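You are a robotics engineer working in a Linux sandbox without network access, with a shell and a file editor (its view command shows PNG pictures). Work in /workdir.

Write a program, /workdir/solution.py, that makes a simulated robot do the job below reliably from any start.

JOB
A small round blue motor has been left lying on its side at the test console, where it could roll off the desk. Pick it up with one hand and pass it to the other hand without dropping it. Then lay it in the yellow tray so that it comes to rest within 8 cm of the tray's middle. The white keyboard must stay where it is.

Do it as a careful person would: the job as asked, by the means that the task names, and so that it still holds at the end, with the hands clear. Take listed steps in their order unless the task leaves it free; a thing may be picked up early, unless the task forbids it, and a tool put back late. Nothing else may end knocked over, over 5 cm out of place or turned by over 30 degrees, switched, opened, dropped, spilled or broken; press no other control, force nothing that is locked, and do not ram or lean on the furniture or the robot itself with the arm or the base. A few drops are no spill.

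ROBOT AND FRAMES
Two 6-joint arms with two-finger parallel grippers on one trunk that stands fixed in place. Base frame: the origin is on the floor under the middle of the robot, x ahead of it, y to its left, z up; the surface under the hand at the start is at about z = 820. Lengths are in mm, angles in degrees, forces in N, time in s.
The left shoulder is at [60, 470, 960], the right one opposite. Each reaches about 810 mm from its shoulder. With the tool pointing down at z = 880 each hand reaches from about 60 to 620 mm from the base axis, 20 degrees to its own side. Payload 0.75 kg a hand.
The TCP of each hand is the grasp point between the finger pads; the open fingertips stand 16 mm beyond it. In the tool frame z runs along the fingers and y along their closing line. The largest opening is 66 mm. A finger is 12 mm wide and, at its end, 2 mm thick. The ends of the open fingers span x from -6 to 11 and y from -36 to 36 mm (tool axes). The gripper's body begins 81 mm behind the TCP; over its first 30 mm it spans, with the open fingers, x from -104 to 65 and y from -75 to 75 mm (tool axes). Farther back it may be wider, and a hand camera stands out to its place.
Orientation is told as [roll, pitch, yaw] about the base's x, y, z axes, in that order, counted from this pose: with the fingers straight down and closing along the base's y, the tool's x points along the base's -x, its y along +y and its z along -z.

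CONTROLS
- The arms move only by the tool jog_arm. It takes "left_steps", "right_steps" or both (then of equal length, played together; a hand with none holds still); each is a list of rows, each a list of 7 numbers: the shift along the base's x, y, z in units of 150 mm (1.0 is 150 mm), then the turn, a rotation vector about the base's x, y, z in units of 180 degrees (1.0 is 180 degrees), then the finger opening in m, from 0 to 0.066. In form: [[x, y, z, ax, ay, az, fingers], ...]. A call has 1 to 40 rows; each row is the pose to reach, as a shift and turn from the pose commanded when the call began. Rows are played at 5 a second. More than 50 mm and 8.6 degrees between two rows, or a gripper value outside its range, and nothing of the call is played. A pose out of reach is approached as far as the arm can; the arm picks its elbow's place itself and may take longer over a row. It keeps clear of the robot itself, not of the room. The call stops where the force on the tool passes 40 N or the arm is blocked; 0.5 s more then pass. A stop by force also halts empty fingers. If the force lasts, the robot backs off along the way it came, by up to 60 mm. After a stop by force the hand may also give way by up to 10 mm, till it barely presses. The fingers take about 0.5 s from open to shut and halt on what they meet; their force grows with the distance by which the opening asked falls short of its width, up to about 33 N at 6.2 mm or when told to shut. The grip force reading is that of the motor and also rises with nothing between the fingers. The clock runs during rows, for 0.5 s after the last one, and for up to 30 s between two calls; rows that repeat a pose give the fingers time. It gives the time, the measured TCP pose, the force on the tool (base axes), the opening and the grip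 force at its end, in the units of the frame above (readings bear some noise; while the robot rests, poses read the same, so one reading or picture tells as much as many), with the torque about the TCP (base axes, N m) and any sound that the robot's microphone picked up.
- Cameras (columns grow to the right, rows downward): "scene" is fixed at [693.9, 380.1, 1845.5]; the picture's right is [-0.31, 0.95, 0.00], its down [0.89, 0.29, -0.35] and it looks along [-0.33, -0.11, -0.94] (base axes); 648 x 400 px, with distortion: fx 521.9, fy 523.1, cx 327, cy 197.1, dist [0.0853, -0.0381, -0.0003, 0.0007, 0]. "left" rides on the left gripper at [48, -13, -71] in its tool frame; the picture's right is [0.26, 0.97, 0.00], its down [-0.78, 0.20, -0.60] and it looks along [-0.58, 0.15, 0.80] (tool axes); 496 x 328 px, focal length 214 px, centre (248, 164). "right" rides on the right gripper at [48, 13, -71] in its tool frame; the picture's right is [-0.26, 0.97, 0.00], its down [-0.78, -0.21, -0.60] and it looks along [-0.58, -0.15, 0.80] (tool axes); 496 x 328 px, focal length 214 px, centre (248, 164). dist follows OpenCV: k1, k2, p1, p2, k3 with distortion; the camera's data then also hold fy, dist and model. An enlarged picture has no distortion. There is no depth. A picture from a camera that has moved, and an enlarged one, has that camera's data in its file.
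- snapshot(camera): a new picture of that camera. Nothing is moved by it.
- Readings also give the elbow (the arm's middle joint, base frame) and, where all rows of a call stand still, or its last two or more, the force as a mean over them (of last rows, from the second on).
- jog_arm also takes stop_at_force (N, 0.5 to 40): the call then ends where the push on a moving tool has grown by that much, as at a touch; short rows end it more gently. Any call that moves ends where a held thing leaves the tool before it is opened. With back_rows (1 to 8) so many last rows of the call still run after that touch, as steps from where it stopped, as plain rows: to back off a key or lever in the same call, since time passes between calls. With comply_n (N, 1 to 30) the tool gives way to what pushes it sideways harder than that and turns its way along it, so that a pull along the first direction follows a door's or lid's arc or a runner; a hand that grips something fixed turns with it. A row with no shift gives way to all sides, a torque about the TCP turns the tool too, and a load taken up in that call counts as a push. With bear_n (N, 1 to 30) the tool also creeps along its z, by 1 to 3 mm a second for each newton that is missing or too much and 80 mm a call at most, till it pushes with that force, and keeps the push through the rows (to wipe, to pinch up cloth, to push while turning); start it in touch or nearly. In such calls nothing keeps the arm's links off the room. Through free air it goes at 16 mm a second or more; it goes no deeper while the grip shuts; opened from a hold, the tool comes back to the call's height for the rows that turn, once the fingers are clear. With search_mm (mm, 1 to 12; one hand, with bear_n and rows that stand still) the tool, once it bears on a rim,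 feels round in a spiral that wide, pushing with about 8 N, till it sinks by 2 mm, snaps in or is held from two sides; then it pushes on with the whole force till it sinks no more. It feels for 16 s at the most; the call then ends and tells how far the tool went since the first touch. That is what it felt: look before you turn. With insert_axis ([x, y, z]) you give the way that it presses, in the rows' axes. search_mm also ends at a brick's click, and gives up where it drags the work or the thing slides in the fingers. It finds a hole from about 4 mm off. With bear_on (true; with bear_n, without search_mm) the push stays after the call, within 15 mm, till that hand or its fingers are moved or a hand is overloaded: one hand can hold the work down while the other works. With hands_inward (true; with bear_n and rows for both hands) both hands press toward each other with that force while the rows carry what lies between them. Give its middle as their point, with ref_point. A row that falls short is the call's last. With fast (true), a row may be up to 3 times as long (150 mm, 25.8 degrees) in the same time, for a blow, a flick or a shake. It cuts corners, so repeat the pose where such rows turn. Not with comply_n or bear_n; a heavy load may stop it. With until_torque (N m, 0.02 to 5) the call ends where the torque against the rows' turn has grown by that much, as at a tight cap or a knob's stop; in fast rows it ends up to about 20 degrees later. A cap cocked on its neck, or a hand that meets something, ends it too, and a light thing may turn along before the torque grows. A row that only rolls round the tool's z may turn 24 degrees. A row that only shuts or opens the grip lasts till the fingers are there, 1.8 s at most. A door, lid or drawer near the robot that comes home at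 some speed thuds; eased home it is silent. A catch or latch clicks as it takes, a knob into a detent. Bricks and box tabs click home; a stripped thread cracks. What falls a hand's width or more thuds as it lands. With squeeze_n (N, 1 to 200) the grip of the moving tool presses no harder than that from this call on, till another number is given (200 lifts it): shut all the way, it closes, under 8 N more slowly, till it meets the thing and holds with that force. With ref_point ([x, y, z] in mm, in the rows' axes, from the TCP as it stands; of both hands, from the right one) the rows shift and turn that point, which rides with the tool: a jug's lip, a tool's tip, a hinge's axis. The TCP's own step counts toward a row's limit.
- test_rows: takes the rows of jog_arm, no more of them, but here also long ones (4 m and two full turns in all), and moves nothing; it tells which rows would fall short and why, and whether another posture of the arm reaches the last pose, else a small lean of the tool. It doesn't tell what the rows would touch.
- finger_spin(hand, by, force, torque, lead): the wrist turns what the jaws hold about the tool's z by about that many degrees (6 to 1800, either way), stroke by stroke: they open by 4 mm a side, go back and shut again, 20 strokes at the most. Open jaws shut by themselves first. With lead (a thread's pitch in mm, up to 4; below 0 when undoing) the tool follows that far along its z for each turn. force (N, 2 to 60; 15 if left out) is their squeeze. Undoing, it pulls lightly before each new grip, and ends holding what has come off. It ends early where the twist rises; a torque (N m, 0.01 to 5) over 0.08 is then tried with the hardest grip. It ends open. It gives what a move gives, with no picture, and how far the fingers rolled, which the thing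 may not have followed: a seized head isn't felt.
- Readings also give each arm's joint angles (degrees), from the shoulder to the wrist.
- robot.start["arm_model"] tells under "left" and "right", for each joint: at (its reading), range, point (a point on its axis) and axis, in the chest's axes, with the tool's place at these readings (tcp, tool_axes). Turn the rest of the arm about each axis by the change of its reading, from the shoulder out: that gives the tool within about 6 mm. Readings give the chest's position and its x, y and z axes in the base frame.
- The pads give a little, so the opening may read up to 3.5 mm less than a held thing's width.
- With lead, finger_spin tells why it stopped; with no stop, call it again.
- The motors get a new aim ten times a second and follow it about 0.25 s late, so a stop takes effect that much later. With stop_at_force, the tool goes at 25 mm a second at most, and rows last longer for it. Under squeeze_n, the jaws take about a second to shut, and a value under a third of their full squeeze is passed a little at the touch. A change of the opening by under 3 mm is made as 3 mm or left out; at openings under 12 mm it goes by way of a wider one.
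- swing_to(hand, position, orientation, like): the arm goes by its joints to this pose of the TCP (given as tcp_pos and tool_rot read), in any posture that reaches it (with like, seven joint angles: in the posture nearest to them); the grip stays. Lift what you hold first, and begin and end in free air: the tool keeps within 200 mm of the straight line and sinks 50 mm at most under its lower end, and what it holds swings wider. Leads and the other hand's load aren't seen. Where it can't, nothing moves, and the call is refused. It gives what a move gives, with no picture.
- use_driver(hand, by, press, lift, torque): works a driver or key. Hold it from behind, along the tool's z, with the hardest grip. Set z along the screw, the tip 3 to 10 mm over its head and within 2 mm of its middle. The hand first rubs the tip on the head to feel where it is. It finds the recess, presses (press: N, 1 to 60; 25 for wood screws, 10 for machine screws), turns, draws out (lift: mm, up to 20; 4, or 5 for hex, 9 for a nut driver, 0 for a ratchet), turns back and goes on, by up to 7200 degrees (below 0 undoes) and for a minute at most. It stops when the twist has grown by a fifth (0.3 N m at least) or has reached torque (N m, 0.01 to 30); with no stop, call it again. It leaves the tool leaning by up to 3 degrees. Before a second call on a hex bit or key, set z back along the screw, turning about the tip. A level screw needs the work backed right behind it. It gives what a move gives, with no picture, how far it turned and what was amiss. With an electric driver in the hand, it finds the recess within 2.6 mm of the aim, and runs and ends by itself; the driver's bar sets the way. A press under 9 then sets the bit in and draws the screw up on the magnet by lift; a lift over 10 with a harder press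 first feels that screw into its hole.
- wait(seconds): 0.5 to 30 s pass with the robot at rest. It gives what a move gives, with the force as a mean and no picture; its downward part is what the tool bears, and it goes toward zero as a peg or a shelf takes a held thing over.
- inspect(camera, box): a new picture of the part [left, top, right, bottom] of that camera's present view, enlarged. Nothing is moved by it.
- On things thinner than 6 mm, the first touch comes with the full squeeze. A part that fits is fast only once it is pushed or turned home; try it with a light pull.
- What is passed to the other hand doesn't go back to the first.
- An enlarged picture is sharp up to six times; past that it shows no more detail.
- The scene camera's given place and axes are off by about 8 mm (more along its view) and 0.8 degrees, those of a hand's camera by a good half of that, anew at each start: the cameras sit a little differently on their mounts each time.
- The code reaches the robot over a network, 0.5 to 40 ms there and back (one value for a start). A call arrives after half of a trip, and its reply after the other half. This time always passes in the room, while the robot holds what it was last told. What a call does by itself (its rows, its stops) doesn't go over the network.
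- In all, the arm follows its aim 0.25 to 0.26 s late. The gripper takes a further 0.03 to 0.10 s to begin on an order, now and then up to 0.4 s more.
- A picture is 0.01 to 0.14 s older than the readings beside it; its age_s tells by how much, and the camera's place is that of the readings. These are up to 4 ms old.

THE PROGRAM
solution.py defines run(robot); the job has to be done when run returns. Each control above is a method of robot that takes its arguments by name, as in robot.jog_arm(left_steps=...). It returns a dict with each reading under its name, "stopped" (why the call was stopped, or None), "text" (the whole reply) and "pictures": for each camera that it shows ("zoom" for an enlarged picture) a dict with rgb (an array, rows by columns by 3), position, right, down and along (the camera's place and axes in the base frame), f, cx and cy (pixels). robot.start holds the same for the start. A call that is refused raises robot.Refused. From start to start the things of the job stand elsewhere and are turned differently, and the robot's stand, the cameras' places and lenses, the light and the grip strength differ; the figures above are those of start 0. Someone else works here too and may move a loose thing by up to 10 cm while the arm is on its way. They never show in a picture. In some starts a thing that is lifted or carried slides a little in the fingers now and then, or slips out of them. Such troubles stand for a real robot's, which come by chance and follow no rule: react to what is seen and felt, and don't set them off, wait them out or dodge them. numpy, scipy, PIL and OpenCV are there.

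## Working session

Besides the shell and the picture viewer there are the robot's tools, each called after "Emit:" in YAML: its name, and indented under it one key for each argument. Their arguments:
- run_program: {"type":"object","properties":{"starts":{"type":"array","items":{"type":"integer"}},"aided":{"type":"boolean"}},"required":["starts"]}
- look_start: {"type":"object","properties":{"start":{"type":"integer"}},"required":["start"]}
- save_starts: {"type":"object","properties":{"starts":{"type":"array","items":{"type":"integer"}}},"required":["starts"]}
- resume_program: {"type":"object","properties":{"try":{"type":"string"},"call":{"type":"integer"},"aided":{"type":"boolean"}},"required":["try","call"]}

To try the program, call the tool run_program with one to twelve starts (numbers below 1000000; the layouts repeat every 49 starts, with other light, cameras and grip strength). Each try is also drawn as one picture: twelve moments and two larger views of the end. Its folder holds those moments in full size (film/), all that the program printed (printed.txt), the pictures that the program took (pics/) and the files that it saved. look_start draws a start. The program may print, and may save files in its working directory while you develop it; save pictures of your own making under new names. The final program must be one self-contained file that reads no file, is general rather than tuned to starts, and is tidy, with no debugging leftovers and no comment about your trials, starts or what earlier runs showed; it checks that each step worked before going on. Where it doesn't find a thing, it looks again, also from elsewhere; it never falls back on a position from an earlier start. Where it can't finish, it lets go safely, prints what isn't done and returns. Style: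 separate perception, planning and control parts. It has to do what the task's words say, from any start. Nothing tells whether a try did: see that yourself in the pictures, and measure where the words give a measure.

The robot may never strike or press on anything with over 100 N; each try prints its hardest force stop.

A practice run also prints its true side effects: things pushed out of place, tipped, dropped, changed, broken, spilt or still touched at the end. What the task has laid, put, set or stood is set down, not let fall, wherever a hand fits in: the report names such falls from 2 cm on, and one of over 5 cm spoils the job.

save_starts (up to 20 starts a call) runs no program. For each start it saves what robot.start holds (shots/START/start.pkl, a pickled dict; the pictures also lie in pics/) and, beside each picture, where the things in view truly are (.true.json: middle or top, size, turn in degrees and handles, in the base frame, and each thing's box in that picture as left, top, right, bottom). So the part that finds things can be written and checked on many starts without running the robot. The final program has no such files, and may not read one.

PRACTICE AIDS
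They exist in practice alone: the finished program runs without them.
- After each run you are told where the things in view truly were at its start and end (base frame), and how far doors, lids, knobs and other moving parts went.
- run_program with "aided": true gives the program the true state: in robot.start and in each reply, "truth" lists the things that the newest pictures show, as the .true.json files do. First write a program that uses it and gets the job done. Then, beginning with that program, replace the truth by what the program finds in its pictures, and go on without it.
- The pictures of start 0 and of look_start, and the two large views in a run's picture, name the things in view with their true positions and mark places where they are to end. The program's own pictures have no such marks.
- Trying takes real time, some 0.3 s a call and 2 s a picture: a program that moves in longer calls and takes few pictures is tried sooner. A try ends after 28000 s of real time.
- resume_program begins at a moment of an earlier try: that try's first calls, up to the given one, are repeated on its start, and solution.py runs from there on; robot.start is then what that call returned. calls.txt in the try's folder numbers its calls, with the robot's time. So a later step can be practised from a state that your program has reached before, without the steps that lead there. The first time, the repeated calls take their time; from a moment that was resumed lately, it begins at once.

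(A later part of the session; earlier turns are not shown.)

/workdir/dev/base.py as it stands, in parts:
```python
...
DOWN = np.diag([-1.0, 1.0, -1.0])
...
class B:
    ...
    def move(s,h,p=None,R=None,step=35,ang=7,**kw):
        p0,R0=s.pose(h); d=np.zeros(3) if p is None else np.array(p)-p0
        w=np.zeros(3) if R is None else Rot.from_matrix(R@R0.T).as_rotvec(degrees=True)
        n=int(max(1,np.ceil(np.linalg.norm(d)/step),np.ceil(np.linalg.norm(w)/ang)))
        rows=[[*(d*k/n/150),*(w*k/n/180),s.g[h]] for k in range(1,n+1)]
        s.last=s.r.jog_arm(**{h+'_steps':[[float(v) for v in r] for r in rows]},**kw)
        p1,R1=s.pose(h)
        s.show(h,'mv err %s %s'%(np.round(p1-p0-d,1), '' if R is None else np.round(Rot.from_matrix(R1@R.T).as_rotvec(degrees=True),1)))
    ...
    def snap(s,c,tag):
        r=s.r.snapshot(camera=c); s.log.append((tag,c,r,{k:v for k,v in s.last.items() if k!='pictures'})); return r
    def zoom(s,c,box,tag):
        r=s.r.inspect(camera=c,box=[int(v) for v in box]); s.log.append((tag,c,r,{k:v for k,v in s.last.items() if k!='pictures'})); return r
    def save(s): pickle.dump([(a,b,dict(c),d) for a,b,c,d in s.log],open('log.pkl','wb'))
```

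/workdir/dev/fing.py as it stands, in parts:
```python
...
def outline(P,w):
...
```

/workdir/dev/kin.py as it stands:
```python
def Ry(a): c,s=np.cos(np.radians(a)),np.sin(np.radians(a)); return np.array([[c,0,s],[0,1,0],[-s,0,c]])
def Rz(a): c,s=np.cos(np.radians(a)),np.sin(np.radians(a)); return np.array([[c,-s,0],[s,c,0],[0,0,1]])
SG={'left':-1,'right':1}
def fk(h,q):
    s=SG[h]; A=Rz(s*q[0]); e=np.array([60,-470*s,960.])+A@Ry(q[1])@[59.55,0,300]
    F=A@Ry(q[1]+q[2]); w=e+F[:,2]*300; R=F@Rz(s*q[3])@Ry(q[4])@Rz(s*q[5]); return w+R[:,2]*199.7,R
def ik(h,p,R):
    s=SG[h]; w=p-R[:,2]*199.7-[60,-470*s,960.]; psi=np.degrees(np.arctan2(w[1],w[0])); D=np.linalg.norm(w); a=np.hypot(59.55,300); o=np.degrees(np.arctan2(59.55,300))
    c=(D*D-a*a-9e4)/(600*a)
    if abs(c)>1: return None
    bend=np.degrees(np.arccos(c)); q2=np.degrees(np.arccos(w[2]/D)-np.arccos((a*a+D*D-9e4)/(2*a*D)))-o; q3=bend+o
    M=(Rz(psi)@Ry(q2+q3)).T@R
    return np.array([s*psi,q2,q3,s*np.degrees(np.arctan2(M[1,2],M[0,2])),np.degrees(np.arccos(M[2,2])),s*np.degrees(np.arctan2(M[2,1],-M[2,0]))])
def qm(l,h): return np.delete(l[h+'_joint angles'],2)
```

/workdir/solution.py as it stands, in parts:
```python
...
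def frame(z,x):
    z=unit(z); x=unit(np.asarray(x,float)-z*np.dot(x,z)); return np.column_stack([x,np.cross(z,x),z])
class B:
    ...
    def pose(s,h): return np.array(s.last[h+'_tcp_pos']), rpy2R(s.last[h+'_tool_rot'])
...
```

View /workdir/dev/m.png

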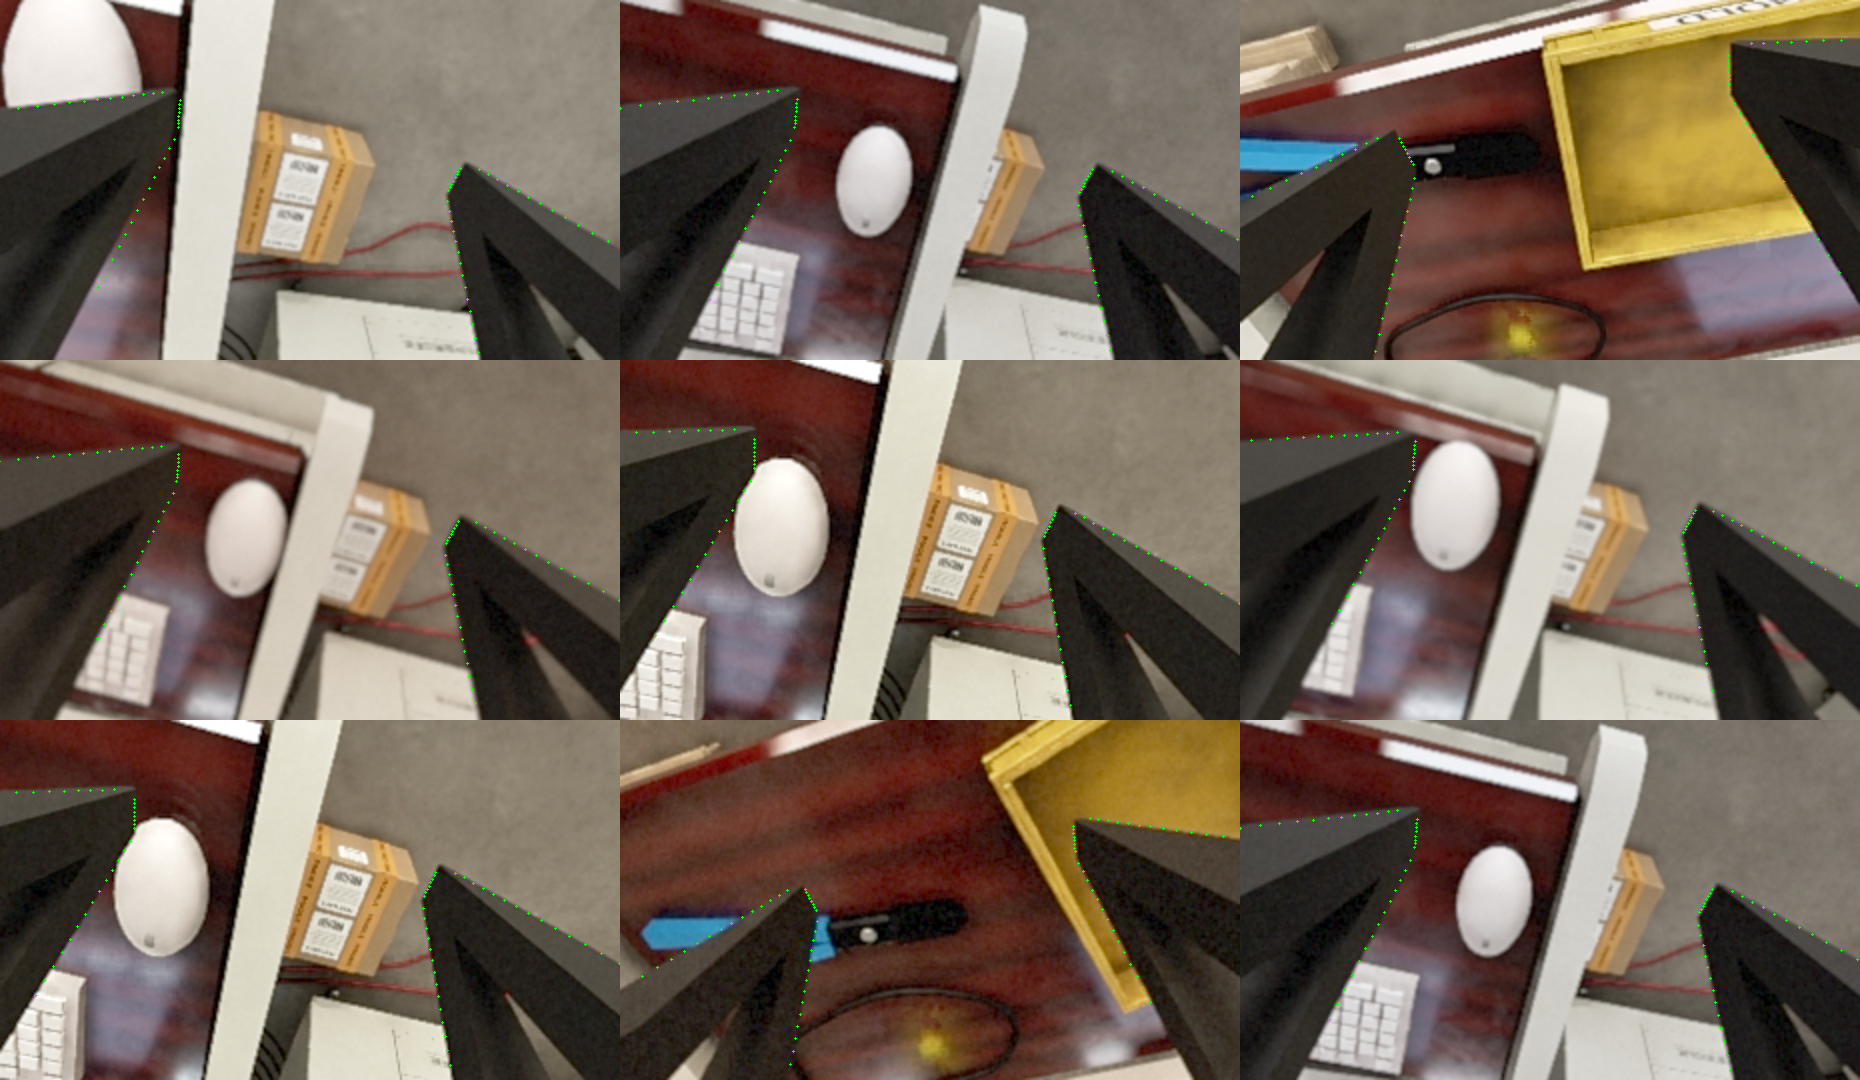

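```bash
cd /workdir; mkdir -p src
cat > src/0_head.py <<'E'
"""Pick up the blue motor with the left hand, pass it to the right hand, lay it in the yellow tray.

The left hand takes the motor near one end and leans away from the other, which the right hand
then takes from the opposite side. Lengths are in mm and angles in degrees. An orientation is a
matrix whose columns are the axes of the tool (or thing) in the base frame.
"""
import itertools
from dataclasses import dataclass, replace

import cv2
import numpy as np
from scipy.ndimage import map_coordinates
from scipy.optimize import least_squares
from scipy.spatial.transform import Rotation

# ======================================================================================
# Sizes and geometry
# ======================================================================================

DESK_Z = 820.0
MOTOR_RADIUS = 21.0
CAN_HALF = 31.0                            # half the length of the motor's blue can
CAP_END = 39.0                             # from the can's middle to the end of the black cap
TERMINAL_END = 46.0                        # ... to the end of the terminals on the cap
SHAFT_END = 52.0                           # ... to the end of the shaft, on the other side
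TRAY_SIZE = np.array([220.0, 160.0, 40.0])
TRAY_WALL = 9.0
TRAY_FLOOR = 8.0
KEYBOARD_SIZE = np.array([450.0, 136.0, 21.0])
OPEN = 66.0                                # the largest opening of a gripper
FINGERTIP = 16.0                           # how far the fingertips stand beyond the TCP

UP = np.array([0.0, 0.0, 1.0])
TOOL_DOWN = np.diag([-1.0, 1.0, -1.0])     # the orientation that reads [0, 0, 0]


class Trouble(Exception):
    """A step did not work."""


def unit(vector):
    return np.asarray(vector, float) / np.linalg.norm(vector)


def heading(yaw):
    return np.array([np.cos(np.radians(yaw)), np.sin(np.radians(yaw)), 0.0])


def turn(axis, angle):
    return Rotation.from_rotvec(np.asarray(axis, float) * angle, degrees=True).as_matrix()


def turn_between(start, end):
    """The rotation vector that takes one orientation to another."""
    return Rotation.from_matrix(end @ start.T).as_rotvec(degrees=True)


def across(vector, axis):
    """The part of a vector that is square to a unit axis."""
    return vector - axis * (vector @ axis)


@dataclass(frozen=True)
class Pose:
    pos: np.ndarray
    rot: np.ndarray

    def to_base(self, points):
        return self.pos + np.asarray(points) @ self.rot.T

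    def to_local(self, points):
        return (np.asarray(points) - self.pos) @ self.rot

    def shifted(self, shift):
        return Pose(self.pos + shift, self.rot)

    def backed(self, distance):
        """The pose that lies so far back along its own z."""
        return self.shifted(-distance * self.rot[:, 2])

    def towards(self, other, share):
        return Pose(self.pos + share * (other.pos - self.pos),
                    turn(turn_between(self.rot, other.rot), share) @ self.rot)


@dataclass(frozen=True)
class Motor:
    centre: np.ndarray                     # the middle of the blue can
    axis: np.ndarray                       # from the cap to the shaft

    def to_local(self, pose):
        return Motor(pose.to_local(self.centre), self.axis @ pose.rot)

    def to_base(self, pose):
        return Motor(pose.to_base(self.centre), pose.rot @ self.axis)


@dataclass(frozen=True)
class Box:
    pose: Pose                             # of the middle of its underside
    size: np.ndarray

    def corners(self):
        signs = np.array(list(itertools.product((-0.5, 0.5), (-0.5, 0.5), (0.0, 1.0))))
        return self.pose.to_base(signs * self.size)


E
cat > src/1_perception.py <<'E'
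# ======================================================================================
# Perception
# ======================================================================================

class View:
    """A picture without distortion, with the pinhole camera that took it."""

    def __init__(self, picture, shift=0.0):
        self.focal = np.array([picture["f"], picture.get("fy", picture["f"])])
        self.middle = np.array([picture["cx"], picture["cy"]]) - 0.5
        self.pose = Pose(np.asarray(picture["position"]) + shift,
                         np.column_stack([picture["right"], picture["down"], picture["along"]]))
        rgb = np.ascontiguousarray(picture["rgb"], np.uint8)
        if "dist" in picture:
            lens = np.eye(3)
            lens[[0, 1], [0, 1]], lens[:2, 2] = self.focal, self.middle
            rgb = cv2.undistort(rgb, lens, np.asarray(picture["dist"], float))
        self.rgb = cv2.GaussianBlur(rgb.astype(np.float32), (0, 0), 0.7)
        self.size = np.array(rgb.shape[1::-1])

    def project(self, points):
        local = self.pose.to_local(points)
        return local[..., :2] / np.maximum(local[..., 2:], 1.0) * self.focal + self.middle

    def ray(self, pixel):
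        """The way to a pixel, scaled to a depth of one."""
        return self.pose.rot @ np.append((pixel - self.middle) / self.focal, 1.0)

    def at_height(self, pixel, height):
        ray = self.ray(pixel)
        return self.pose.pos + ray * (height - self.pose.pos[2]) / min(ray[2], -1e-3)

    def mm_per_pixel(self, point):
        return max(self.pose.to_local(point)[2], 1.0) / self.focal[0]

    def window(self, centre, radius):
        """The part of the picture round a ball, as inspect() takes it; None if out of view."""
        pixel = self.project(centre)
        if np.any(pixel < 0) or np.any(pixel > self.size):
            return None
        half = self.size / 2 * np.clip(2 * radius / self.mm_per_pixel(centre) / self.size[1], 1 / 6, 1)
        pixel = np.clip(pixel, half, self.size - half)
        return [int(round(value)) for value in (*(pixel - half), *(pixel + half))]


def sample(image, pixels):
    return map_coordinates(image, [pixels[..., 1], pixels[..., 0]], order=1, mode="nearest")


def not_black(rgb):
    """Low on black plastic, higher on anything bright or coloured."""
    return np.sqrt(3 * rgb.max(axis=2) - 2 * rgb.min(axis=2))


def motor_blue(rgb):
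    red, green, blue = np.moveaxis(rgb, 2, 0)
    return (blue > 1.55 * red + 7) & (blue > 1.25 * green + 3) & (green - red < 0.5 * (blue - red))


def tray_yellow(rgb):
    red, green, blue = np.moveaxis(rgb, 2, 0)
    return (green > 2.0 * blue + 14) & (green > 0.56 * red) & (green < 1.1 * red)


def keyboard_white(rgb):
    low = rgb.min(axis=2)
    return (low > 0.45 * np.percentile(low, 98)) & (low > 0.7 * rgb.max(axis=2))


def blobs(mask, gap, least):
    """The largest patches of a mask, each as a mask; parts up to a gap apart count as one."""
    mask = cv2.morphologyEx(mask.astype(np.uint8), cv2.MORPH_OPEN, np.ones((2, 2), np.uint8), anchor=(0, 0))
    joined = cv2.dilate(mask, np.ones((gap, gap), np.uint8))
    labels = cv2.connectedComponents(joined)[1] * mask
    areas = np.bincount(labels.ravel())[1:]
    return [labels == index + 1 for index in np.argsort(-areas)[:6] if areas[index] >= least]


E
python3 - <<'E'
import re
s=open('/workdir/src/1_perception.py').read()
s=s.replace('''    mask = cv2.morphologyEx(mask.astype(np.uint8), cv2.MORPH_OPEN, np.ones((2, 2), np.uint8), anchor=(0, 0))
''','''    mask = cv2.medianBlur(mask.astype(np.uint8), 3)
''')
s+='''def middle_of(blob):
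    return np.argwhere(blob).mean(axis=0)[::-1]


def rim_of(blob, count=160):
    """Pixels on a patch's outline, without those where the picture ends."""
    rim = np.vstack(cv2.findContours(blob.astype(np.uint8), cv2.RETR_EXTERNAL, cv2.CHAIN_APPROX_NONE)[0])[:, 0]
    rim = rim[np.all((rim > 1) & (rim < np.array(blob.shape[::-1]) - 2), axis=1)]
    return rim[::max(1, len(rim) // count)].astype(float)


def outside(polygon, pixels):
    """How far each pixel lies outside a polygon; negative within it."""
    polygon = polygon.astype(np.float32)
    return np.array([-cv2.pointPolygonTest(polygon, pixel, True) for pixel in pixels.tolist()])


def filled(polygon, shape):
    corners = np.round(np.clip(polygon, -5e3, 5e3)).astype(np.int32)
    return cv2.fillPoly(np.zeros(shape, np.uint8), [corners], 1) > 0


def fit_outline(outline, rim, spread, pixel_size, noise):
    """Find the parameters, near zero within their spread, whose outline runs along a rim.

    Rim pixels well inside the outline count for little, as something may hide the thing there.
    Gives the parameters and the share of the outline's length that the rim confirms.
    """
    def residuals(scaled, width):
        miss = (outside(outline(scaled * spread), rim) + 0.5) * pixel_size / width
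        loss = np.where(miss > 0, 2 * np.sqrt(1 + miss ** 2) - 2, miss ** 2 / (1 + miss ** 2))
        return np.concatenate([np.sign(miss) * np.sqrt(loss), scaled * noise / width])

    def slopes(scaled, width):
        steps = np.eye(len(spread)) * 0.02 / np.maximum(spread, 0.2)
        return np.column_stack([(residuals(scaled + step, width) - residuals(scaled - step, width)) / (2 * step.sum())
                                for step in steps])

    spread = np.asarray(spread, float)
    scaled = np.zeros(len(spread))
    for width in (12 * noise, 4 * noise, 1.5 * noise):
        scaled = least_squares(residuals, scaled, slopes, args=(width,), x_scale=1 / spread,
                               max_nfev=15, ftol=1e-3).x
    polygon = outline(scaled * spread)
    close = rim[np.abs(outside(polygon, rim) + 0.5) * pixel_size < 2 * noise]
    step = np.median(np.linalg.norm(np.diff(rim, axis=0), axis=1))
    return scaled * spread, len(close) * step / cv2.arcLength(polygon.astype(np.float32), True)


def motor_arcs(view, motor):
    """The near and the far half of a ring round the motor, between the edges that a camera sees."""
    towards = across(view.pose.pos - motor.centre, motor.axis)
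    front = unit(towards)
    edge = np.arccos(min(MOTOR_RADIUS / np.linalg.norm(towards), 0.99))
    return [MOTOR_RADIUS * (np.outer(np.cos(angles), front) + np.outer(np.sin(angles), np.cross(motor.axis, front)))
            for angles in (np.linspace(-edge, edge, 15), np.linspace(-edge, edge - 2 * np.pi, 21))]


def motor_outline(view, motor):
    """The outline of the blue can, whose rear face is hidden by the cap."""
    near, far = motor_arcs(view, motor)
    face_shows = (view.pose.pos - motor.centre) @ motor.axis > CAN_HALF
    half = CAN_HALF * motor.axis
    return view.project(motor.centre + np.vstack([near - half, (far if face_shows else near)[::-1] + half]))


def box_outline(view, box):
    return cv2.convexHull(view.project(box.corners()).astype(np.float32))[:, 0]


def fit_motor(view, blob, guess, height_spread, tilt_spread):
    """The motor whose outline fits a blue patch, and how well (0 to 1)."""
    side = unit(np.cross(UP, guess.axis))
    over = np.cross(guess.axis, side)

    def motor(change):
        return Motor(guess.centre + change[:3],
                     unit(guess.axis + np.radians(change[3]) * side + np.radians(change[4]) * over))

    pixel_size = view.mm_per_pixel(guess.centre)
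    change, share = fit_outline(lambda change: motor_outline(view, motor(change)), rim_of(blob),
                                [40, 40, height_spread, 40, tilt_spread], pixel_size, max(0.4, 0.7 * pixel_size))
    shape = filled(motor_outline(view, motor(change)), blob.shape)
    return motor(change), min(share, 1.0) * (shape & blob).sum() / blob.sum()


def cap_shows(view, motor):
    """How much blacker the picture is where the cap should be than beyond the can's other end."""
    band = motor.centre + motor_arcs(view, motor)[0][3:-3]
    reach = (CAN_HALF + CAP_END) / 2 * motor.axis
    level = not_black(view.rgb)
    return np.median(sample(level, view.project(band + reach))) - np.median(sample(level, view.project(band - reach)))


def over_desk(point):
    return 250 < point[0] < 950 and -600 < point[1] < 800


def find_lying_motor(view, height_spread, tilt_spread):
    """The motor where it lies on the desk or on something flat, or None."""
    best, best_score = None, 0.45
    for blob in blobs(motor_blue(view.rgb), 5, 30):
        centre = view.at_height(middle_of(blob), DESK_Z + 35)
        area = blob.sum() * view.mm_per_pixel(centre) ** 2
        if not (over_desk(centre) and 500 < area < 9000 and len(rim_of(blob)) > 15):
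            continue
        for yaw in (0, 60, 120):
            motor, score = fit_motor(view, blob, Motor(centre, heading(yaw)), height_spread, tilt_spread)
            if score > best_score and DESK_Z - 20 < motor.centre[2] < DESK_Z + 90:
                best, best_score = (blob, motor), score
    if best is None:
        return None
    blob, motor = best
    both_ways = [fit_motor(view, blob, replace(motor, axis=way * motor.axis), height_spread, tilt_spread)[0]
                 for way in (1, -1)]
    return max(both_ways, key=lambda motor: cap_shows(view, motor))


def find_motor_near(view, guess, leeway):
    """The motor close to where it is expected, or None."""
    expected = view.project(guess.centre)
    for blob in blobs(motor_blue(view.rgb), 9, 200):
        pixel_size = view.mm_per_pixel(guess.centre)
        if np.linalg.norm(middle_of(blob) - expected) * pixel_size > leeway + CAN_HALF or len(rim_of(blob)) < 15:
            continue
        centred = view.pose.pos + view.ray(middle_of(blob)) * pixel_size * view.focal[0]
        motor, score = max((fit_motor(view, blob, replace(guess, centre=centre), 30, 20)
                            for centre in (guess.centre, centred)), key=lambda fit: fit[1])
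        if score > 0.35 and np.linalg.norm(motor.centre - guess.centre) < leeway:
            return motor
    return None


def fit_box(view, blob, guess, height_spread, tilt_spread):
    """The box whose outline fits a patch, and how well (0 to 1)."""
    def box(change):
        return replace(guess, pose=Pose(guess.pose.pos + change[:3], turn(change[3:], 1) @ guess.pose.rot))

    pixel_size = view.mm_per_pixel(guess.pose.pos)
    change, share = fit_outline(lambda change: box_outline(view, box(change)), rim_of(blob),
                                [80, 80, height_spread, tilt_spread, tilt_spread, 40], pixel_size,
                                max(1.0, 0.8 * pixel_size))
    shape = filled(box_outline(view, box(change)), blob.shape)
    return box(change), min(share, 1.0) * (shape & blob).sum() / blob.sum()


def find_box(view, mask, size, height_spread=3.0, tilt_spread=0.3):
    """The box of this size that stands on the desk within a colour mask, or None."""
    best, best_score = None, 0.35
    for blob in blobs(mask, 5, 300):
        centre = view.at_height(middle_of(blob), DESK_Z + size[2] / 2) * [1, 1, 0] + DESK_Z * UP
        covered = blob.sum() * view.mm_per_pixel(centre) ** 2 / (size[0] * size[1])
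        if not (over_desk(centre) and 0.2 < covered < 2.0 and len(rim_of(blob)) > 15):
            continue
        for yaw in (0, 45, 90, 135):
            box, score = fit_box(view, blob, Box(Pose(centre, turn(UP, yaw)), size), height_spread, tilt_spread)
            if score > best_score:
                best, best_score = box, score
    return best


def finger_edges(opening):
    """Points on the fingers' outline near the tips (tool frame), with the way along and into it."""
    rows = []
    for side in (-1, 1):
        front = np.array([8.4, side * (opening / 2 + 2.5), FINGERTIP])
        rear = np.array([-0.9, side * opening / 2, FINGERTIP])
        front_way, rear_way = np.array([0.21, side * 0.42, -1]), np.array([-0.36, side * 0.1, -1])
        for back in np.linspace(2, 36, 14):
            rows.append([front + back * front_way, front_way, [-1, 0, 0]])
            rows.append([rear + back * rear_way, rear_way, [0, side, 0]])
        rows += [[rear + [forward, 0, 0], [1, 0, 0], [0, side, 0]] for forward in np.linspace(1.4, 7.9, 8)]
    return np.moveaxis(np.array(rows, float), 1, 0)


def camera_shift(shots):
    """How far a hand's camera truly sits from its given place (tool axes), and how sure that is.

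    Each shot is a view, the tool's pose and the opening; the black fingers serve as the target.
    """
    def contrast(shot, shifts, gap):
        view, tool, opening = shot
        points, along, inward = finger_edges(opening)
        pixels = view.project(tool.to_base(points))
        normals = (view.project(tool.to_base(points + 0.1 * along)) - pixels)[:, ::-1] * [1, -1]
        inner = np.sum((view.project(tool.to_base(points + 0.1 * inward)) - pixels) * normals, axis=1)
        normals *= (-gap * np.sign(inner) / np.linalg.norm(normals, axis=1))[:, None]
        pixels = view.project(tool.to_base(points - shifts[:, None]))
        level = not_black(view.rgb)
        return np.tanh((sample(level, pixels + normals) - sample(level, pixels - normals)) / 3).mean(axis=1)

    best = np.zeros(3)
    for span, step, gap in ((18, 2, 3), (2.5, 0.5, 1.5), (0.5, 0.25, 1.5)):
        shifts = best + np.array(list(itertools.product(np.arange(-span, span + step / 2, step), repeat=3)))
        scores = np.mean([contrast(shot, shifts, gap) for shot in shots], axis=0)
        best = shifts[scores.argmax()]
    return best, scores.max()


'''
open('/workdir/src/1_perception.py','w').write(s)
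E
cat > dev/load.py <<'E'
import glob,pickle,json,time,sys
for f in sorted(glob.glob('/workdir/src/[0-4]_*.py')): exec(compile(open(f).read(),f,'exec'))
np.set_printoptions(precision=1,suppress=True,linewidth=190)
def rpy2R(r): return Rotation.from_euler('xyz', r, degrees=True).as_matrix() @ TOOL_DOWN
def shot(s):
    return pickle.load(open(f'/workdir/shots/{s}/start.pkl','rb')),{x['name']:x for x in json.load(open(f'/workdir/shots/{s}/pics/000_scene.true.json'))['things']}
def yawof(v): return np.degrees(np.arctan2(v[1],v[0]))
def draw(view,polys,scale=1,g=0.7):
    im=cv2.resize((255*(view.rgb/255.)**g).astype(np.uint8),None,fx=scale,fy=scale)
    for p in polys: cv2.polylines(im,[np.round(((np.clip(p,-3e3,3e3)+.5)*scale-.5)*16).astype(np.int32)],True,(0,255,0),1,cv2.LINE_AA,4)
    return im
def sheet(ims,cols,path='/workdir/dev/m.png'):
    h=max(i.shape[0] for i in ims); w=max(i.shape[1] for i in ims); M=np.zeros((h*((len(ims)+cols-1)//cols),w*cols,3),np.uint8)
    for k,i in enumerate(ims): M[h*(k//cols):h*(k//cols)+i.shape[0],w*(k%cols):w*(k%cols)+i.shape[1]]=i
    cv2.imwrite(path,M[...,::-1])
E
cat > dev/t_scene.py <<'E'
exec(open('/workdir/dev/load.py').read())
ims=[]
for s in range(39):
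    d,T=shot(s); v=View(d['pictures']['scene']); t0=time.time()
    m=find_lying_motor(v,3,1); t1=time.time(); tr=find_box(v,tray_yellow(v.rgb),TRAY_SIZE); t2=time.time(); kb=find_box(v,keyboard_white(v.rgb),KEYBOARD_SIZE)
    o=[s]
    o.append('M none' if m is None else f"M {m.centre-T['small motor']['centre']} {yawof(m.axis)+90:.0f}")
    for b,n in((tr,'hold tray'),(kb,'keyboard')):
        o.append(n+' none' if b is None else f"{n[:4]} {b.pose.pos-[*T[n]['centre'][:2],820]} {(yawof(b.pose.rot[:,0])-T[n]['yaw']+90)%180-90:.1f}")
    print(*o,'%.1f %.1f %.1f'%(t1-t0,t2-t1,time.time()-t2))
    if s in(0,3,6,7,18,25): ims.append(draw(v,[motor_outline(v,m)]*(m is not None)+[box_outline(v,b) for b in(tr,kb) if b]))
sheet(ims,3)
E
python3 dev/t_scene.py
```

```text
0 M [ 1.5  9.7 -7.8] 1 hold [ 3.1 10.3 23.2] -0.3 keyb [3.4 3.3 2.9] -0.3 0.3 0.2 0.3
1 M [ 8.8 14.6 -3.9] 2 hold [-12.8  14.8  43.8] 0.6 keyb [0.5 3.9 8.4] 0.1 0.3 0.2 0.5
2 M [ 2.7 32.5  5.4] -2 hold [ 5.8 29.6 30.6] -0.3 keyb [ 2.6 22.3  0. ] 0.0 0.2 0.1 0.2
3 M [ 18.4 -12.1  -5.3] -2 hold [24.7 -9.6 34.1] 1.1 keyb [ 16.5 -24.9  -5.5] 0.8 0.4 0.3 0.2
4 M [-10.4   9.9   6.3] -0 hold [-10.6   8.3  27.1] -0.7 keyb [-9.  -0.3 -5.3] -0.7 0.2 0.1 0.2
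5 M [ 0.3  2.5 -1.1] 2 hold [ 9.8 -1.4 32.7] 0.5 keyb [-2.  -8.1 -3.4] 1.1 0.2 0.6 0.1
6 M [12.5  8.1 -7.9] -1 hold [15.1 12.5 39. ] 0.6 keyb [10.4 -4.7 -8.8] 0.4 0.2 0.3 0.2
7 M [-10.7  19.   -3.7] 1 hold [-1.1 10.2 33.4] 0.1 keyb [-9.8  6.9 -4.2] -0.1 0.2 0.6 0.5
8 M [-10.3  13.6   4.4] 2 hold [-4.8 14.2 57. ] 1.0 keyb [-11.8   2.5   9.2] 0.6 0.2 0.4 0.4
9 M [-0.4 17.2  0.4] -0 hold [ 2.1 11.2 24.6] -0.1 keyb [-0.4  5.8  1.1] -0.0 0.4 0.2 0.6
10 M [-0.1 19.6  0.6] 1 hold [ 3.9 13.2 24.2] 0.4 keyb [-1.3  8.3  0.7] 0.3 0.2 0.3 0.3
11 M [14.7  4.3 20.6] 1 hold [22.7  0.7 40.7] 0.3 keyb [11.1 -5.3  3.1] 0.1 0.4 0.2 0.4
12 M [-4.  35.3 11.5] -2 hold [-0.6 33.  27.8] 0.0 keyb [-8.7 24.7 -7.6] 0.6 0.4 0.1 0.1
13 M [-0.6 -1.3  7.6] 0 hold [ 4.4  1.4 45.2] -0.5 keyb [  0.  -11.8   7. ] -0.1 0.2 0.2 0.5
14 M [ 4.3 -3.1  2.9] 0 hold [ 8.3 -7.7 21.5] 0.3 keyb [  5.2 -10.8   7.3] 0.1 0.4 0.3 0.3
15 M [12.9 -4.1 -6.7] 5 hold [15.5 -1.3 44.3] 0.9 keyb [ 11.4 -15.5  -2.6] 0.8 0.3 0.2 0.4
16 M [ 6.  19.4 -5.3] -2 hold [10.2 12.2 20.4] -0.6 keyb [ 8.2  7.5 -2.7] -0.5 0.3 0.5 0.6
17 M [ 4.1 14.3 -3.2] -2 hold [12.1  3.2 48.4] -0.6 keyb [5.6 0.3 7.1] -0.2 0.4 0.6 0.4
18 M [-11.6  12.9  -6.3] -2 hold [-6.7 16.7 25.7] -0.1 keyb [-9.4  6.  -2. ] -0.5 0.3 0.4 0.3
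19 M [ 5.4 29.2 -2.9] -0 hold [15.9 43.4 45.2] -0.6 keyb [ 8.6 23.6  5. ] -0.4 0.4 0.4 0.3
20 M [-9.9 11.3  0.7] -1 hold [-7.8  7.2 39.7] -0.5 keyb [-8.8 -0.3  3.9] -0.5 0.2 0.1 0.1
21 M [ 6.9 15.5 -6.4] 0 hold [10.7 14.9 15.9] -0.6 keyb [ 9.2  8.4 -5. ] -0.5 0.2 0.4 0.6
22 M [-7.9 22.2  5.5] -1 hold [ 1.3 16.  41.5] 0.3 keyb [-9.3 11.4  5. ] 0.1 0.4 0.1 0.1
23 M [-1.8 21.4  2.9] 1 hold [ 5.1 16.4 31.3] 0.6 keyb [-3.3 11.9 -0.6] 0.3 0.5 0.2 0.6
24 M [-11.5   9.9  -7.6] -1 hold [-6.1  6.  20.2] 0.2 keyb [-12.8   0.8  -0.6] 0.2 0.3 0.2 0.1
25 M [-8.1 12.8 -5.4] 0 hold [-2.4 10.7 41.4] -0.3 keyb [-5.6  2.9  3.4] -0.4 0.2 0.5 0.4
26 M [-0.1  4.1  4.1] 0 hold [ 6.3  1.6 43.4] 0.9 keyb [-0.3 -7.8  6.8] 0.2 0.2 0.1 0.5
27 M [10.7  3.  -7.5] -5 hold [ 6.5  1.  36.9] -0.8 keyb [11.2 -8.2 -4.6] -0.7 0.2 0.5 0.4
28 M [ 3.9 15.7 -4.9] -0 hold [ 9.3 17.  10.1] 0.8 keyb [  0.1   4.7 -19.8] 0.3 0.2 0.4 0.6
29 M [ 1.4 20.   5.7] -2 hold [ 3.5 18.4 49.7] -0.0 keyb [ 4.4  9.1 17.4] -0.7 0.3 0.2 0.2
30 M [ 9.9 17.8  0.8] -0 hold [14.6 15.7 33.6] 0.4 keyb [10.8  7.5 10.7] -0.1 0.2 0.2 0.1
31 M none hold [14.8 -0.9 25.4] -0.6 keyb [ 11.6  -5.9 -10.1] -0.6 0.3 0.4 0.4
32 M [ 5.7 17.5  4.5] -1 hold [ 8.4 18.1 20.4] -0.3 keyb [ 4.2  6.9 -7.2] -0.3 0.4 0.2 0.5
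33 M [-5.   3.9  2.8] 0 hold [-0.7  0.5 44.1] 0.6 keyb [-6.3 -6.5 13. ] 0.2 0.5 0.6 0.1
34 M [ 8.7 -0.8  6.9] -1 hold [17.4 -5.8 37.3] 0.2 keyb [  5.6 -11.6   2.3] 0.7 0.3 0.2 0.6
35 M [13.3 27.9 -1.2] -1 hold [15.5 27.1 24.3] -0.1 keyb [15.5 19.1  4.3] -0.5 0.2 0.4 0.5
36 M [-9.2 -3.2 -2.9] -3 hold [ -3.3 -11.9  36.8] -0.3 keyb [-10.1 -16.   -9.7] -0.3 0.2 0.5 0.4
37 M [-0.2  1.7 -5.6] -0 hold [  4.5 -11.7  24.8] -0.0 keyb [ -0.5  -7.1 -12.9] 0.1 0.2 0.1 0.3
38 M [ 8.7 26.6 -2.1] 0 hold [16.6 21.2 40.2] -0.3 keyb [10.1 14.8 -0.5] 0.1 0.2 0.6 0.1
```

```bash
cd /workdir; cat dev/base.py dev/kin.py > solution.py; cat >> solution.py <<'E'
def proj(c,P):
    d=np.array(P)-c['position']; z=d@c['along']; return np.array([c['cx']+c['f']*(d@c['right'])/z, c['cy']+c['f']*(d@c['down'])/z])
def run(robot):
    b=B(robot); T={t['name']:t for t in robot.start['truth']}
    sc=robot.start['pictures']['scene']
    def szoom(P,tag,w=170):
        u=proj(sc,P); h=w*400/648
        u=np.clip(u,[w/2,h/2],[648-w/2,400-h/2])
        b.zoom('scene',[u[0]-w/2,u[1]-h/2,u[0]+w/2,u[1]+h/2],tag)
    t=np.array(T['hold tray']['centre']); m=np.array(T['small motor']['centre'])
    szoom(t,'tray',230); szoom(m,'motor',108)
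    r=unit([t[0]-60,t[1]+470,0])
    for tilt,back,up in((20,90,190),(30,80,130),(30,30,60)):
        z=r*np.sin(np.radians(tilt))-np.array([0,0,np.cos(np.radians(tilt))]); R=frame(z,-r)
        b.move('right',t-r*back+[0,0,up],R); b.snap('right','tray%d'%up)
    b.move('right',[380,-200,1050],DOWN)
    z=unit([0.3,-0.42,-0.87]); R=frame(z,[0,-1,0])
    b.move('left',[480,420,1040],frame(z,[-0.6,-1,0]))
    for d in(130,70):
        b.move('left',m+[0,25,10]-z*d,R); b.snap('left','m%d'%d)
    b.save()
E
```

```text
(no output)
```

Emit:
run_program:
  starts: [31,0,11,21]
  aided: true

```text
start 31: the program ran to its end; ended at 12 s after 14 calls; force stops 0; side effects: none; picture: runs/008_start31/film.png
truly, at the start (base frame, mm): small motor middle [619.0, 255.0, 863.0], turned -90.0 degrees; hold tray middle [543.0, 19.0, 840.0], turned -2.0 degrees; keyboard middle [640.0, 401.0, 833.0], turned -94.0 degrees; blue pliers handle middle [481.0, -256.0, 828.0], turned to 0.0 degrees (shut 0.0, open 16.0); crimping pliers middle [503.0, -232.0, 828.0], turned 82.0 degrees; mouse middle [480.0, 691.0, 836.0], turned -90.0 degrees
truly, at the end (base frame, mm): small motor middle [619.0, 255.0, 863.0], turned -90.0 degrees; hold tray middle [543.0, 19.0, 840.0], turned -2.0 degrees; keyboard middle [640.0, 401.0, 833.0], turned -94.0 degrees; enter key middle [618.0, 344.0, 841.0], slid to -0.0 (shut 0.0, open 4.0); blue pliers handle middle [481.0, -256.0, 828.0], turned to 0.0 degrees (shut 0.0, open 16.0); crimping pliers middle [503.0, -232.0, 828.0], turned 82.0 degrees; mouse middle [480.0, 691.0, 836.0], turned -90.0 degrees; console enable switch middle [911.0, 590.0, 903.0], turned to 90.0 degrees (shut 0.0, open 90.0); signal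 lead middle [771.0, -271.0, 851.0]
truly, parts that move: blue pliers handle turns from 0 (shut) to 16 (open) degrees: 0 at the start, 0 to 0 on the way, 0 at the end; enter key slides from 0 (shut) to 4 (open) mm: -0 at the start, -0 to -0 on the way, -0 at the end; console emergency stop slides from 0 (shut) to 8 (open) mm: 0 at the start, 0 to 0 on the way, 0 at the end; stop button slides from 0 (shut) to 4 (open) mm: -0 at the start, -0 to -0 on the way, -0 at the end; start button slides from 0 (shut) to 4 (open) mm: -0 at the start, -0 to -0 on the way, -0 at the end; faster button slides from 0 (shut) to 4 (open) mm: -0 at the start, -0 to -0 on the way, -0 at the end; slower button slides from 0 (shut) to 4 (open) mm: -0 at the start, -0 to -0 on the way, -0 at the end; console enable switch turns from 0 (shut) to 90 (open) degrees: 90 at the start, 90 to 90 on the way, 90 at the end
mv err [-1.4  0.1 -1.2] [0.4 1.  0.2] right t 2.3 [478.4, -44.9, 1028.8] [1.1, -19.6, 45.2] F [-19.4, -21.1, -10.6] w 66.0 0.0 q [45.1, 39.4, 0.0, 38.6, 1.1, 82.5, -0.3] None
mv err [  1.6   0.3 -19.5] [-1.6  1.5  0.1] right t 3.3 [488.4, -37.6, 950.5] [-0.1, -27.8, 45.5] F [18.1, 19.3, 0.6] w 66.0 0.0 q [45.3, 34.6, 0.0, 64.2, 0.0, 53.5, -0.3] None
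mv err [-3.2 -4.2 18.2] [ 1.2 -1.3  0.1] right t 4.5 [518.7, -6.5, 918.2] [-0.1, -31.8, 45.5] F [-16.7, -17.1, -1.8] w 66.0 0.1 q [45.3, 43.8, 0.0, 55.2, 0.0, 49.2, -0.2] None
mv err [ 7.3  7.9 -3.6] [-1.2 -0.5  0.5] right t 6.8 [387.3, -192.1, 1046.4] [-1.2, -0.5, 0.5] F [14.1, 12.8, 3.4] w 66.0 0.0 q [40.9, 14.2, 0.0, 73.9, -1.2, 92.4, 40.4] None
mv err [-1.   3.1  4.3] [ 1.5  0.7 -0.1] left t 9.3 [479.0, 423.1, 1044.3] [-27.6, 9.5, 53.5] F [0.4, 0.7, 4.9] w 66.0 0.0 q [-5.0, 1.3, 0.0, 96.4, 26.6, 68.7, 44.0] None
mv err [-2.7 -0.8 -5.5] [0.1 0.5 0.5] left t 10.9 [577.7, 333.2, 979.3] [-20.2, 23.1, 82.3] F [-17.6, 2.8, -2.7] w 66.0 0.1 q [6.8, 22.4, 0.0, 79.8, 25.8, 59.1, 83.5] None
mv err [-1.4  0.7 -0.5] [0.1 0.5 0.2] left t 11.9 [596.8, 309.8, 932.7] [-20.2, 23.1, 82.0] F [-18.4, 3.4, -0.8] w 66.0 0.0 q [9.2, 29.2, 0.0, 77.8, 26.5, 53.9, 83.1] None

start 0: the program ran to its end; ended at 12 s after 14 calls; force stops 0; side effects: none; picture: runs/008_start0/film.png
truly, at the start (base frame, mm): small motor middle [614.0, 184.0, 863.0], turned -90.0 degrees; hold tray middle [487.0, -38.0, 840.0], turned 16.0 degrees; keyboard middle [635.0, 330.0, 833.0], turned -94.0 degrees; mouse middle [475.0, 620.0, 836.0], turned -90.0 degrees; crimping pliers middle [498.0, -303.0, 828.0], turned 82.0 degrees; blue pliers handle middle [476.0, -327.0, 828.0], turned to 0.0 degrees (shut 0.0, open 16.0); signal lead middle [721.0, -321.0, 851.0]
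truly, at the end (base frame, mm): small motor middle [614.0, 184.0, 863.0], turned -90.0 degrees; hold tray middle [487.0, -38.0, 840.0], turned 16.0 degrees; keyboard middle [635.0, 330.0, 833.0], turned -94.0 degrees; enter key middle [613.0, 273.0, 841.0], slid to -0.0 (shut 0.0, open 4.0); crimping pliers middle [498.0, -303.0, 828.0], turned 82.0 degrees; blue pliers handle middle [476.0, -327.0, 828.0], turned to 0.0 degrees (shut 0.0, open 16.0); mouse middle [475.0, 620.0, 836.0], turned -90.0 degrees; signal lead middle [721.0, -321.0, 851.0]
truly, parts that move: blue pliers handle turns from 0 (shut) to 16 (open) degrees: 0 at the start, 0 to 0 on the way, 0 at the end; enter key slides from 0 (shut) to 4 (open) mm: -0 at the start, -0 to -0 on the way, -0 at the end; faster button slides from 0 (shut) to 4 (open) mm: -0 at the start, -0 to -0 on the way, -0 at the end; slower button slides from 0 (shut) to 4 (open) mm: -0 at the start, -0 to -0 on the way, -0 at the end; start button slides from 0 (shut) to 4 (open) mm: -0 at the start, -0 to -0 on the way, -0 at the end; console enable switch turns from 0 (shut) to 90 (open) degrees: 90 at the start, 90 to 90 on the way, 90 at the end; stop button slides from 0 (shut) to 4 (open) mm: -0 at the start, -0 to -0 on the way, -0 at the end; console emergency stop slides from 0 (shut) to 8 (open) mm: 0 at the start, 0 to 0 on the way, 0 at the end
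mv err [-2.1 -2.1  0.8] [0.4 0.9 0. ] right t 2.3 [421.6, -104.1, 1030.8] [1.0, -19.6, 45.0] F [-13.2, -12.4, -5.4] w 65.9 0.0 q [44.9, 17.6, 0.0, 74.2, 1.1, 68.7, -0.5] None
mv err [ 2.   1.  -6.8] [-0.8  0.4  0.2] right t 3.2 [432.8, -93.9, 963.2] [-0.3, -29.1, 45.7] F [9.5, 10.0, 1.6] w 65.9 0.2 q [45.3, 17.4, 0.0, 90.1, -0.3, 43.4, -0.1] None
mv err [-4.1 -4.3  5.9] [ 0.3 -0.7  0.2] right t 4.4 [461.8, -63.6, 905.9] [-0.4, -30.7, 45.7] F [-11.0, -12.1, -0.3] w 65.9 0.1 q [45.4, 28.2, 0.0, 85.1, -0.3, 36.1, -0.1] None
mv err [  3.4   6.9 -12.7] [-1.7  0.5  0.2] right t 6.5 [383.4, -193.1, 1037.3] [-1.7, 0.5, 0.2] F [-0.6, -0.5, -8.0] w 65.9 0.1 q [41.0, 14.2, 0.0, 75.7, -0.9, 91.7, 40.8] None
mv err [ 0.2  4.  -4.3] [1.3 1.8 0. ] left t 8.9 [480.2, 424.0, 1035.7] [-26.8, 10.3, 53.8] F [3.2, 0.6, 0.5] w 65.9 0.1 q [-5.2, 2.3, 0.0, 96.6, 26.7, 68.6, 43.8] None
mv err [-4.5 -0.6  1.7] [ 1.1 -0.5  0.3] left t 10.6 [570.9, 262.4, 986.5] [-21.1, 22.0, 81.7] F [-20.4, 6.4, -4.0] w 65.9 0.0 q [15.9, 23.1, 0.0, 77.1, 21.0, 56.7, 93.7] None
mv err [-1.8  1.7 -0.9] [0.3 0.2 0.7] left t 11.6 [591.4, 239.8, 932.3] [-20.5, 22.8, 82.3] F [-20.7, 7.0, -1.6] w 65.9 0.0 q [17.5, 31.1, 0.0, 74.6, 22.5, 51.2, 93.3] None

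start 11: the program ran to its end; ended at 12 s after 14 calls; force stops 0; side effects: none; picture: runs/008_start11/film.png
truly, at the start (base frame, mm): small motor middle [607.0, 284.0, 863.0], turned -90.0 degrees; hold tray middle [487.0, 53.0, 840.0], turned -24.0 degrees; keyboard middle [628.0, 430.0, 833.0], turned -94.0 degrees; blue pliers handle middle [469.0, -227.0, 828.0], turned to 0.0 degrees (shut 0.0, open 16.0); crimping pliers middle [491.0, -203.0, 828.0], turned 82.0 degrees; mouse middle [468.0, 720.0, 836.0], turned -90.0 degrees; signal lead middle [721.0, -221.0, 851.0]
truly, at the end (base frame, mm): small motor middle [607.0, 284.0, 863.0], turned -90.0 degrees; hold tray middle [487.0, 53.0, 840.0], turned -24.0 degrees; keyboard middle [628.0, 430.0, 833.0], turned -94.0 degrees; enter key middle [606.0, 373.0, 841.0], slid to -0.0 (shut 0.0, open 4.0); blue pliers handle middle [469.0, -227.0, 828.0], turned to 0.0 degrees (shut 0.0, open 16.0); crimping pliers middle [491.0, -203.0, 828.0], turned 82.0 degrees; signal lead middle [721.0, -221.0, 851.0]; console enable switch middle [861.0, 640.0, 903.0], turned to 90.0 degrees (shut 0.0, open 90.0); mouse middle [468.0, 720.0, 836.0], turned -90.0 degrees
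truly, parts that move: blue pliers handle turns from 0 (shut) to 16 (open) degrees: 0 at the start, 0 to 0 on the way, 0 at the end; enter key slides from 0 (shut) to 4 (open) mm: -0 at the start, -0 to -0 on the way, -0 at the end; console emergency stop slides from 0 (shut) to 8 (open) mm: 0 at the start, 0 to 0 on the way, 0 at the end; stop button slides from 0 (shut) to 4 (open) mm: -0 at the start, -0 to -0 on the way, -0 at the end; start button slides from 0 (shut) to 4 (open) mm: -0 at the start, -0 to -0 on the way, -0 at the end; console enable switch turns from 0 (shut) to 90 (open) degrees: 90 at the start, 90 to 90 on the way, 90 at the end; faster button slides from 0 (shut) to 4 (open) mm: -0 at the start, -0 to -0 on the way, -0 at the end; slower button slides from 0 (shut) to 4 (open) mm: -0 at the start, -0 to -0 on the way, -0 at the end
mv err [-3.6 -2.   0.3] [-0.1  1.  -0.1] right t 2.2 [426.5, -18.7, 1030.3] [0.8, -19.3, 50.4] F [-18.6, -20.1, -9.0] w 66.0 0.1 q [50.7, 34.5, 0.0, 46.8, 0.8, 79.5, 0.1] None
mv err [  3.8   4.  -20.2] [-1.3  1.5  0.5] right t 3.1 [440.2, -5.0, 949.8] [0.4, -28.1, 51.1] F [16.7, 21.0, 0.1] w 66.0 0.0 q [50.5, 32.6, 0.0, 67.9, 0.9, 51.5, -1.2] None
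mv err [-2.1 -6.7 20.4] [ 0.9 -1.2  0.1] right t 4.0 [465.9, 23.1, 920.4] [-0.4, -31.5, 51.1] F [-14.7, -18.8, -1.0] w 66.0 0.1 q [50.6, 40.5, 0.0, 60.8, -0.1, 47.2, -0.5] None
mv err [ 6.9 10.7 -8.2] [-1.5 -0.6  0.6] right t 6.3 [386.9, -189.3, 1041.8] [-1.5, -0.6, 0.6] F [15.0, 14.0, 4.2] w 66.0 0.0 q [41.3, 14.5, 0.0, 74.4, -1.5, 91.6, 40.7] None
mv err [-4.1  3.3  0.4] [0.9 1.5 0.1] left t 9.2 [475.9, 423.3, 1040.4] [-27.3, 10.4, 53.8] F [-13.9, -0.2, -4.2] w 66.0 0.1 q [-5.3, 1.2, 0.0, 97.2, 27.1, 68.8, 43.9] None
mv err [ 0.2  0.  -1.3] [0.8 0.3 0.1] left t 10.7 [568.6, 363.0, 983.5] [-20.3, 22.4, 81.8] F [-16.0, 1.5, -2.9] w 66.0 0.2 q [3.4, 19.9, 0.0, 82.7, 26.4, 60.2, 79.4] None
mv err [-0.  -0.6  0.6] [0.1 0.2 0.1] left t 11.6 [586.2, 337.5, 933.8] [-20.5, 23.0, 81.7] F [-11.7, 2.4, 1.1] w 66.0 0.0 q [6.1, 26.3, 0.0, 82.5, 28.2, 53.4, 78.5] None

start 21: the program ran to its end; ended at 12 s after 14 calls; force stops 0; side effects: none; picture: runs/008_start21/film.png
truly, at the start (base frame, mm): small motor middle [600.0, 184.0, 863.0], turned -90.0 degrees; hold tray middle [516.0, -19.0, 840.0], turned 173.0 degrees; keyboard middle [621.0, 330.0, 833.0], turned -94.0 degrees; mouse middle [461.0, 620.0, 836.0], turned -90.0 degrees; blue pliers handle middle [462.0, -327.0, 828.0], turned to 0.0 degrees (shut 0.0, open 16.0); crimping pliers middle [484.0, -303.0, 828.0], turned 82.0 degrees
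truly, at the end (base frame, mm): small motor middle [600.0, 184.0, 863.0], turned -90.0 degrees; hold tray middle [516.0, -19.0, 840.0], turned 173.0 degrees; keyboard middle [621.0, 330.0, 833.0], turned -94.0 degrees; enter key middle [599.0, 273.0, 841.0], slid to -0.0 (shut 0.0, open 4.0); crimping pliers middle [484.0, -303.0, 828.0], turned 82.0 degrees; blue pliers handle middle [462.0, -327.0, 828.0], turned to 0.0 degrees (shut 0.0, open 16.0); signal lead middle [721.0, -321.0, 851.0]; mouse middle [461.0, 620.0, 836.0], turned -90.0 degrees
truly, parts that move: blue pliers handle turns from 0 (shut) to 16 (open) degrees: 0 at the start, 0 to 0 on the way, 0 at the end; enter key slides from 0 (shut) to 4 (open) mm: -0 at the start, -0 to -0 on the way, -0 at the end; faster button slides from 0 (shut) to 4 (open) mm: -0 at the start, -0 to -0 on the way, -0 at the end; slower button slides from 0 (shut) to 4 (open) mm: -0 at the start, -0 to -0 on the way, -0 at the end; start button slides from 0 (shut) to 4 (open) mm: -0 at the start, -0 to -0 on the way, -0 at the end; console enable switch turns from 0 (shut) to 90 (open) degrees: 90 at the start, 90 to 90 on the way, 90 at the end; stop button slides from 0 (shut) to 4 (open) mm: -0 at the start, -0 to -0 on the way, -0 at the end; console emergency stop slides from 0 (shut) to 8 (open) mm: 0 at the start, 0 to 0 on the way, 0 at the end
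mv err [-4.7 -3.5  1. ] [-0.   1.2  0.2] right t 2.0 [447.3, -85.8, 1031.0] [0.9, -19.1, 44.6] F [-14.9, -14.2, -6.2] w 66.0 0.0 q [44.4, 24.9, 0.0, 62.7, 1.0, 73.3, -0.6] None
mv err [  2.1  -0.3 -17.5] [-1.2  1.5  0.1] right t 3.0 [461.2, -75.6, 952.5] [0.2, -28.1, 44.7] F [15.5, 14.1, -1.3] w 66.0 0.1 q [44.4, 24.6, 0.0, 80.7, 0.4, 46.7, -0.6] None
mv err [-2.9 -2.2 15.4] [ 1.1 -1.3 -0. ] right t 4.2 [491.8, -42.3, 915.4] [-0.1, -31.7, 44.7] F [-11.8, -13.0, 1.2] w 66.0 0.1 q [44.8, 33.9, 0.0, 73.7, -0.2, 40.8, 0.2] None
mv err [  8.    8.3 -11.6] [-2.   0.1  0.5] right t 6.4 [388.0, -191.7, 1038.4] [-2.0, 0.1, 0.5] F [1.1, 0.4, -8.1] w 66.0 0.0 q [41.0, 14.9, 0.0, 74.4, -1.4, 92.1, 40.4] None
mv err [-0.3  2.7  2.6] [ 1.2  1.1 -0.1] left t 8.9 [479.7, 422.7, 1042.6] [-27.4, 10.0, 53.6] F [6.1, 0.2, 5.9] w 66.0 0.1 q [-5.1, 1.6, 0.0, 96.2, 26.8, 68.9, 44.1] None
mv err [-4.3  0.3 -4.9] [0.6 0.6 0.2] left t 10.7 [557.1, 263.3, 979.9] [-20.0, 22.6, 82.0] F [-16.9, 5.2, -3.7] w 66.0 0.0 q [16.0, 21.2, 0.0, 81.3, 22.2, 55.4, 92.8] None
mv err [ 0.4 -0.2 -1.9] [0.4 0.1 0.4] left t 11.8 [579.6, 237.9, 931.3] [-20.6, 22.7, 82.0] F [-18.4, 5.9, -1.1] w 66.0 0.1 q [18.1, 29.1, 0.0, 78.3, 22.8, 49.5, 92.9] None
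```

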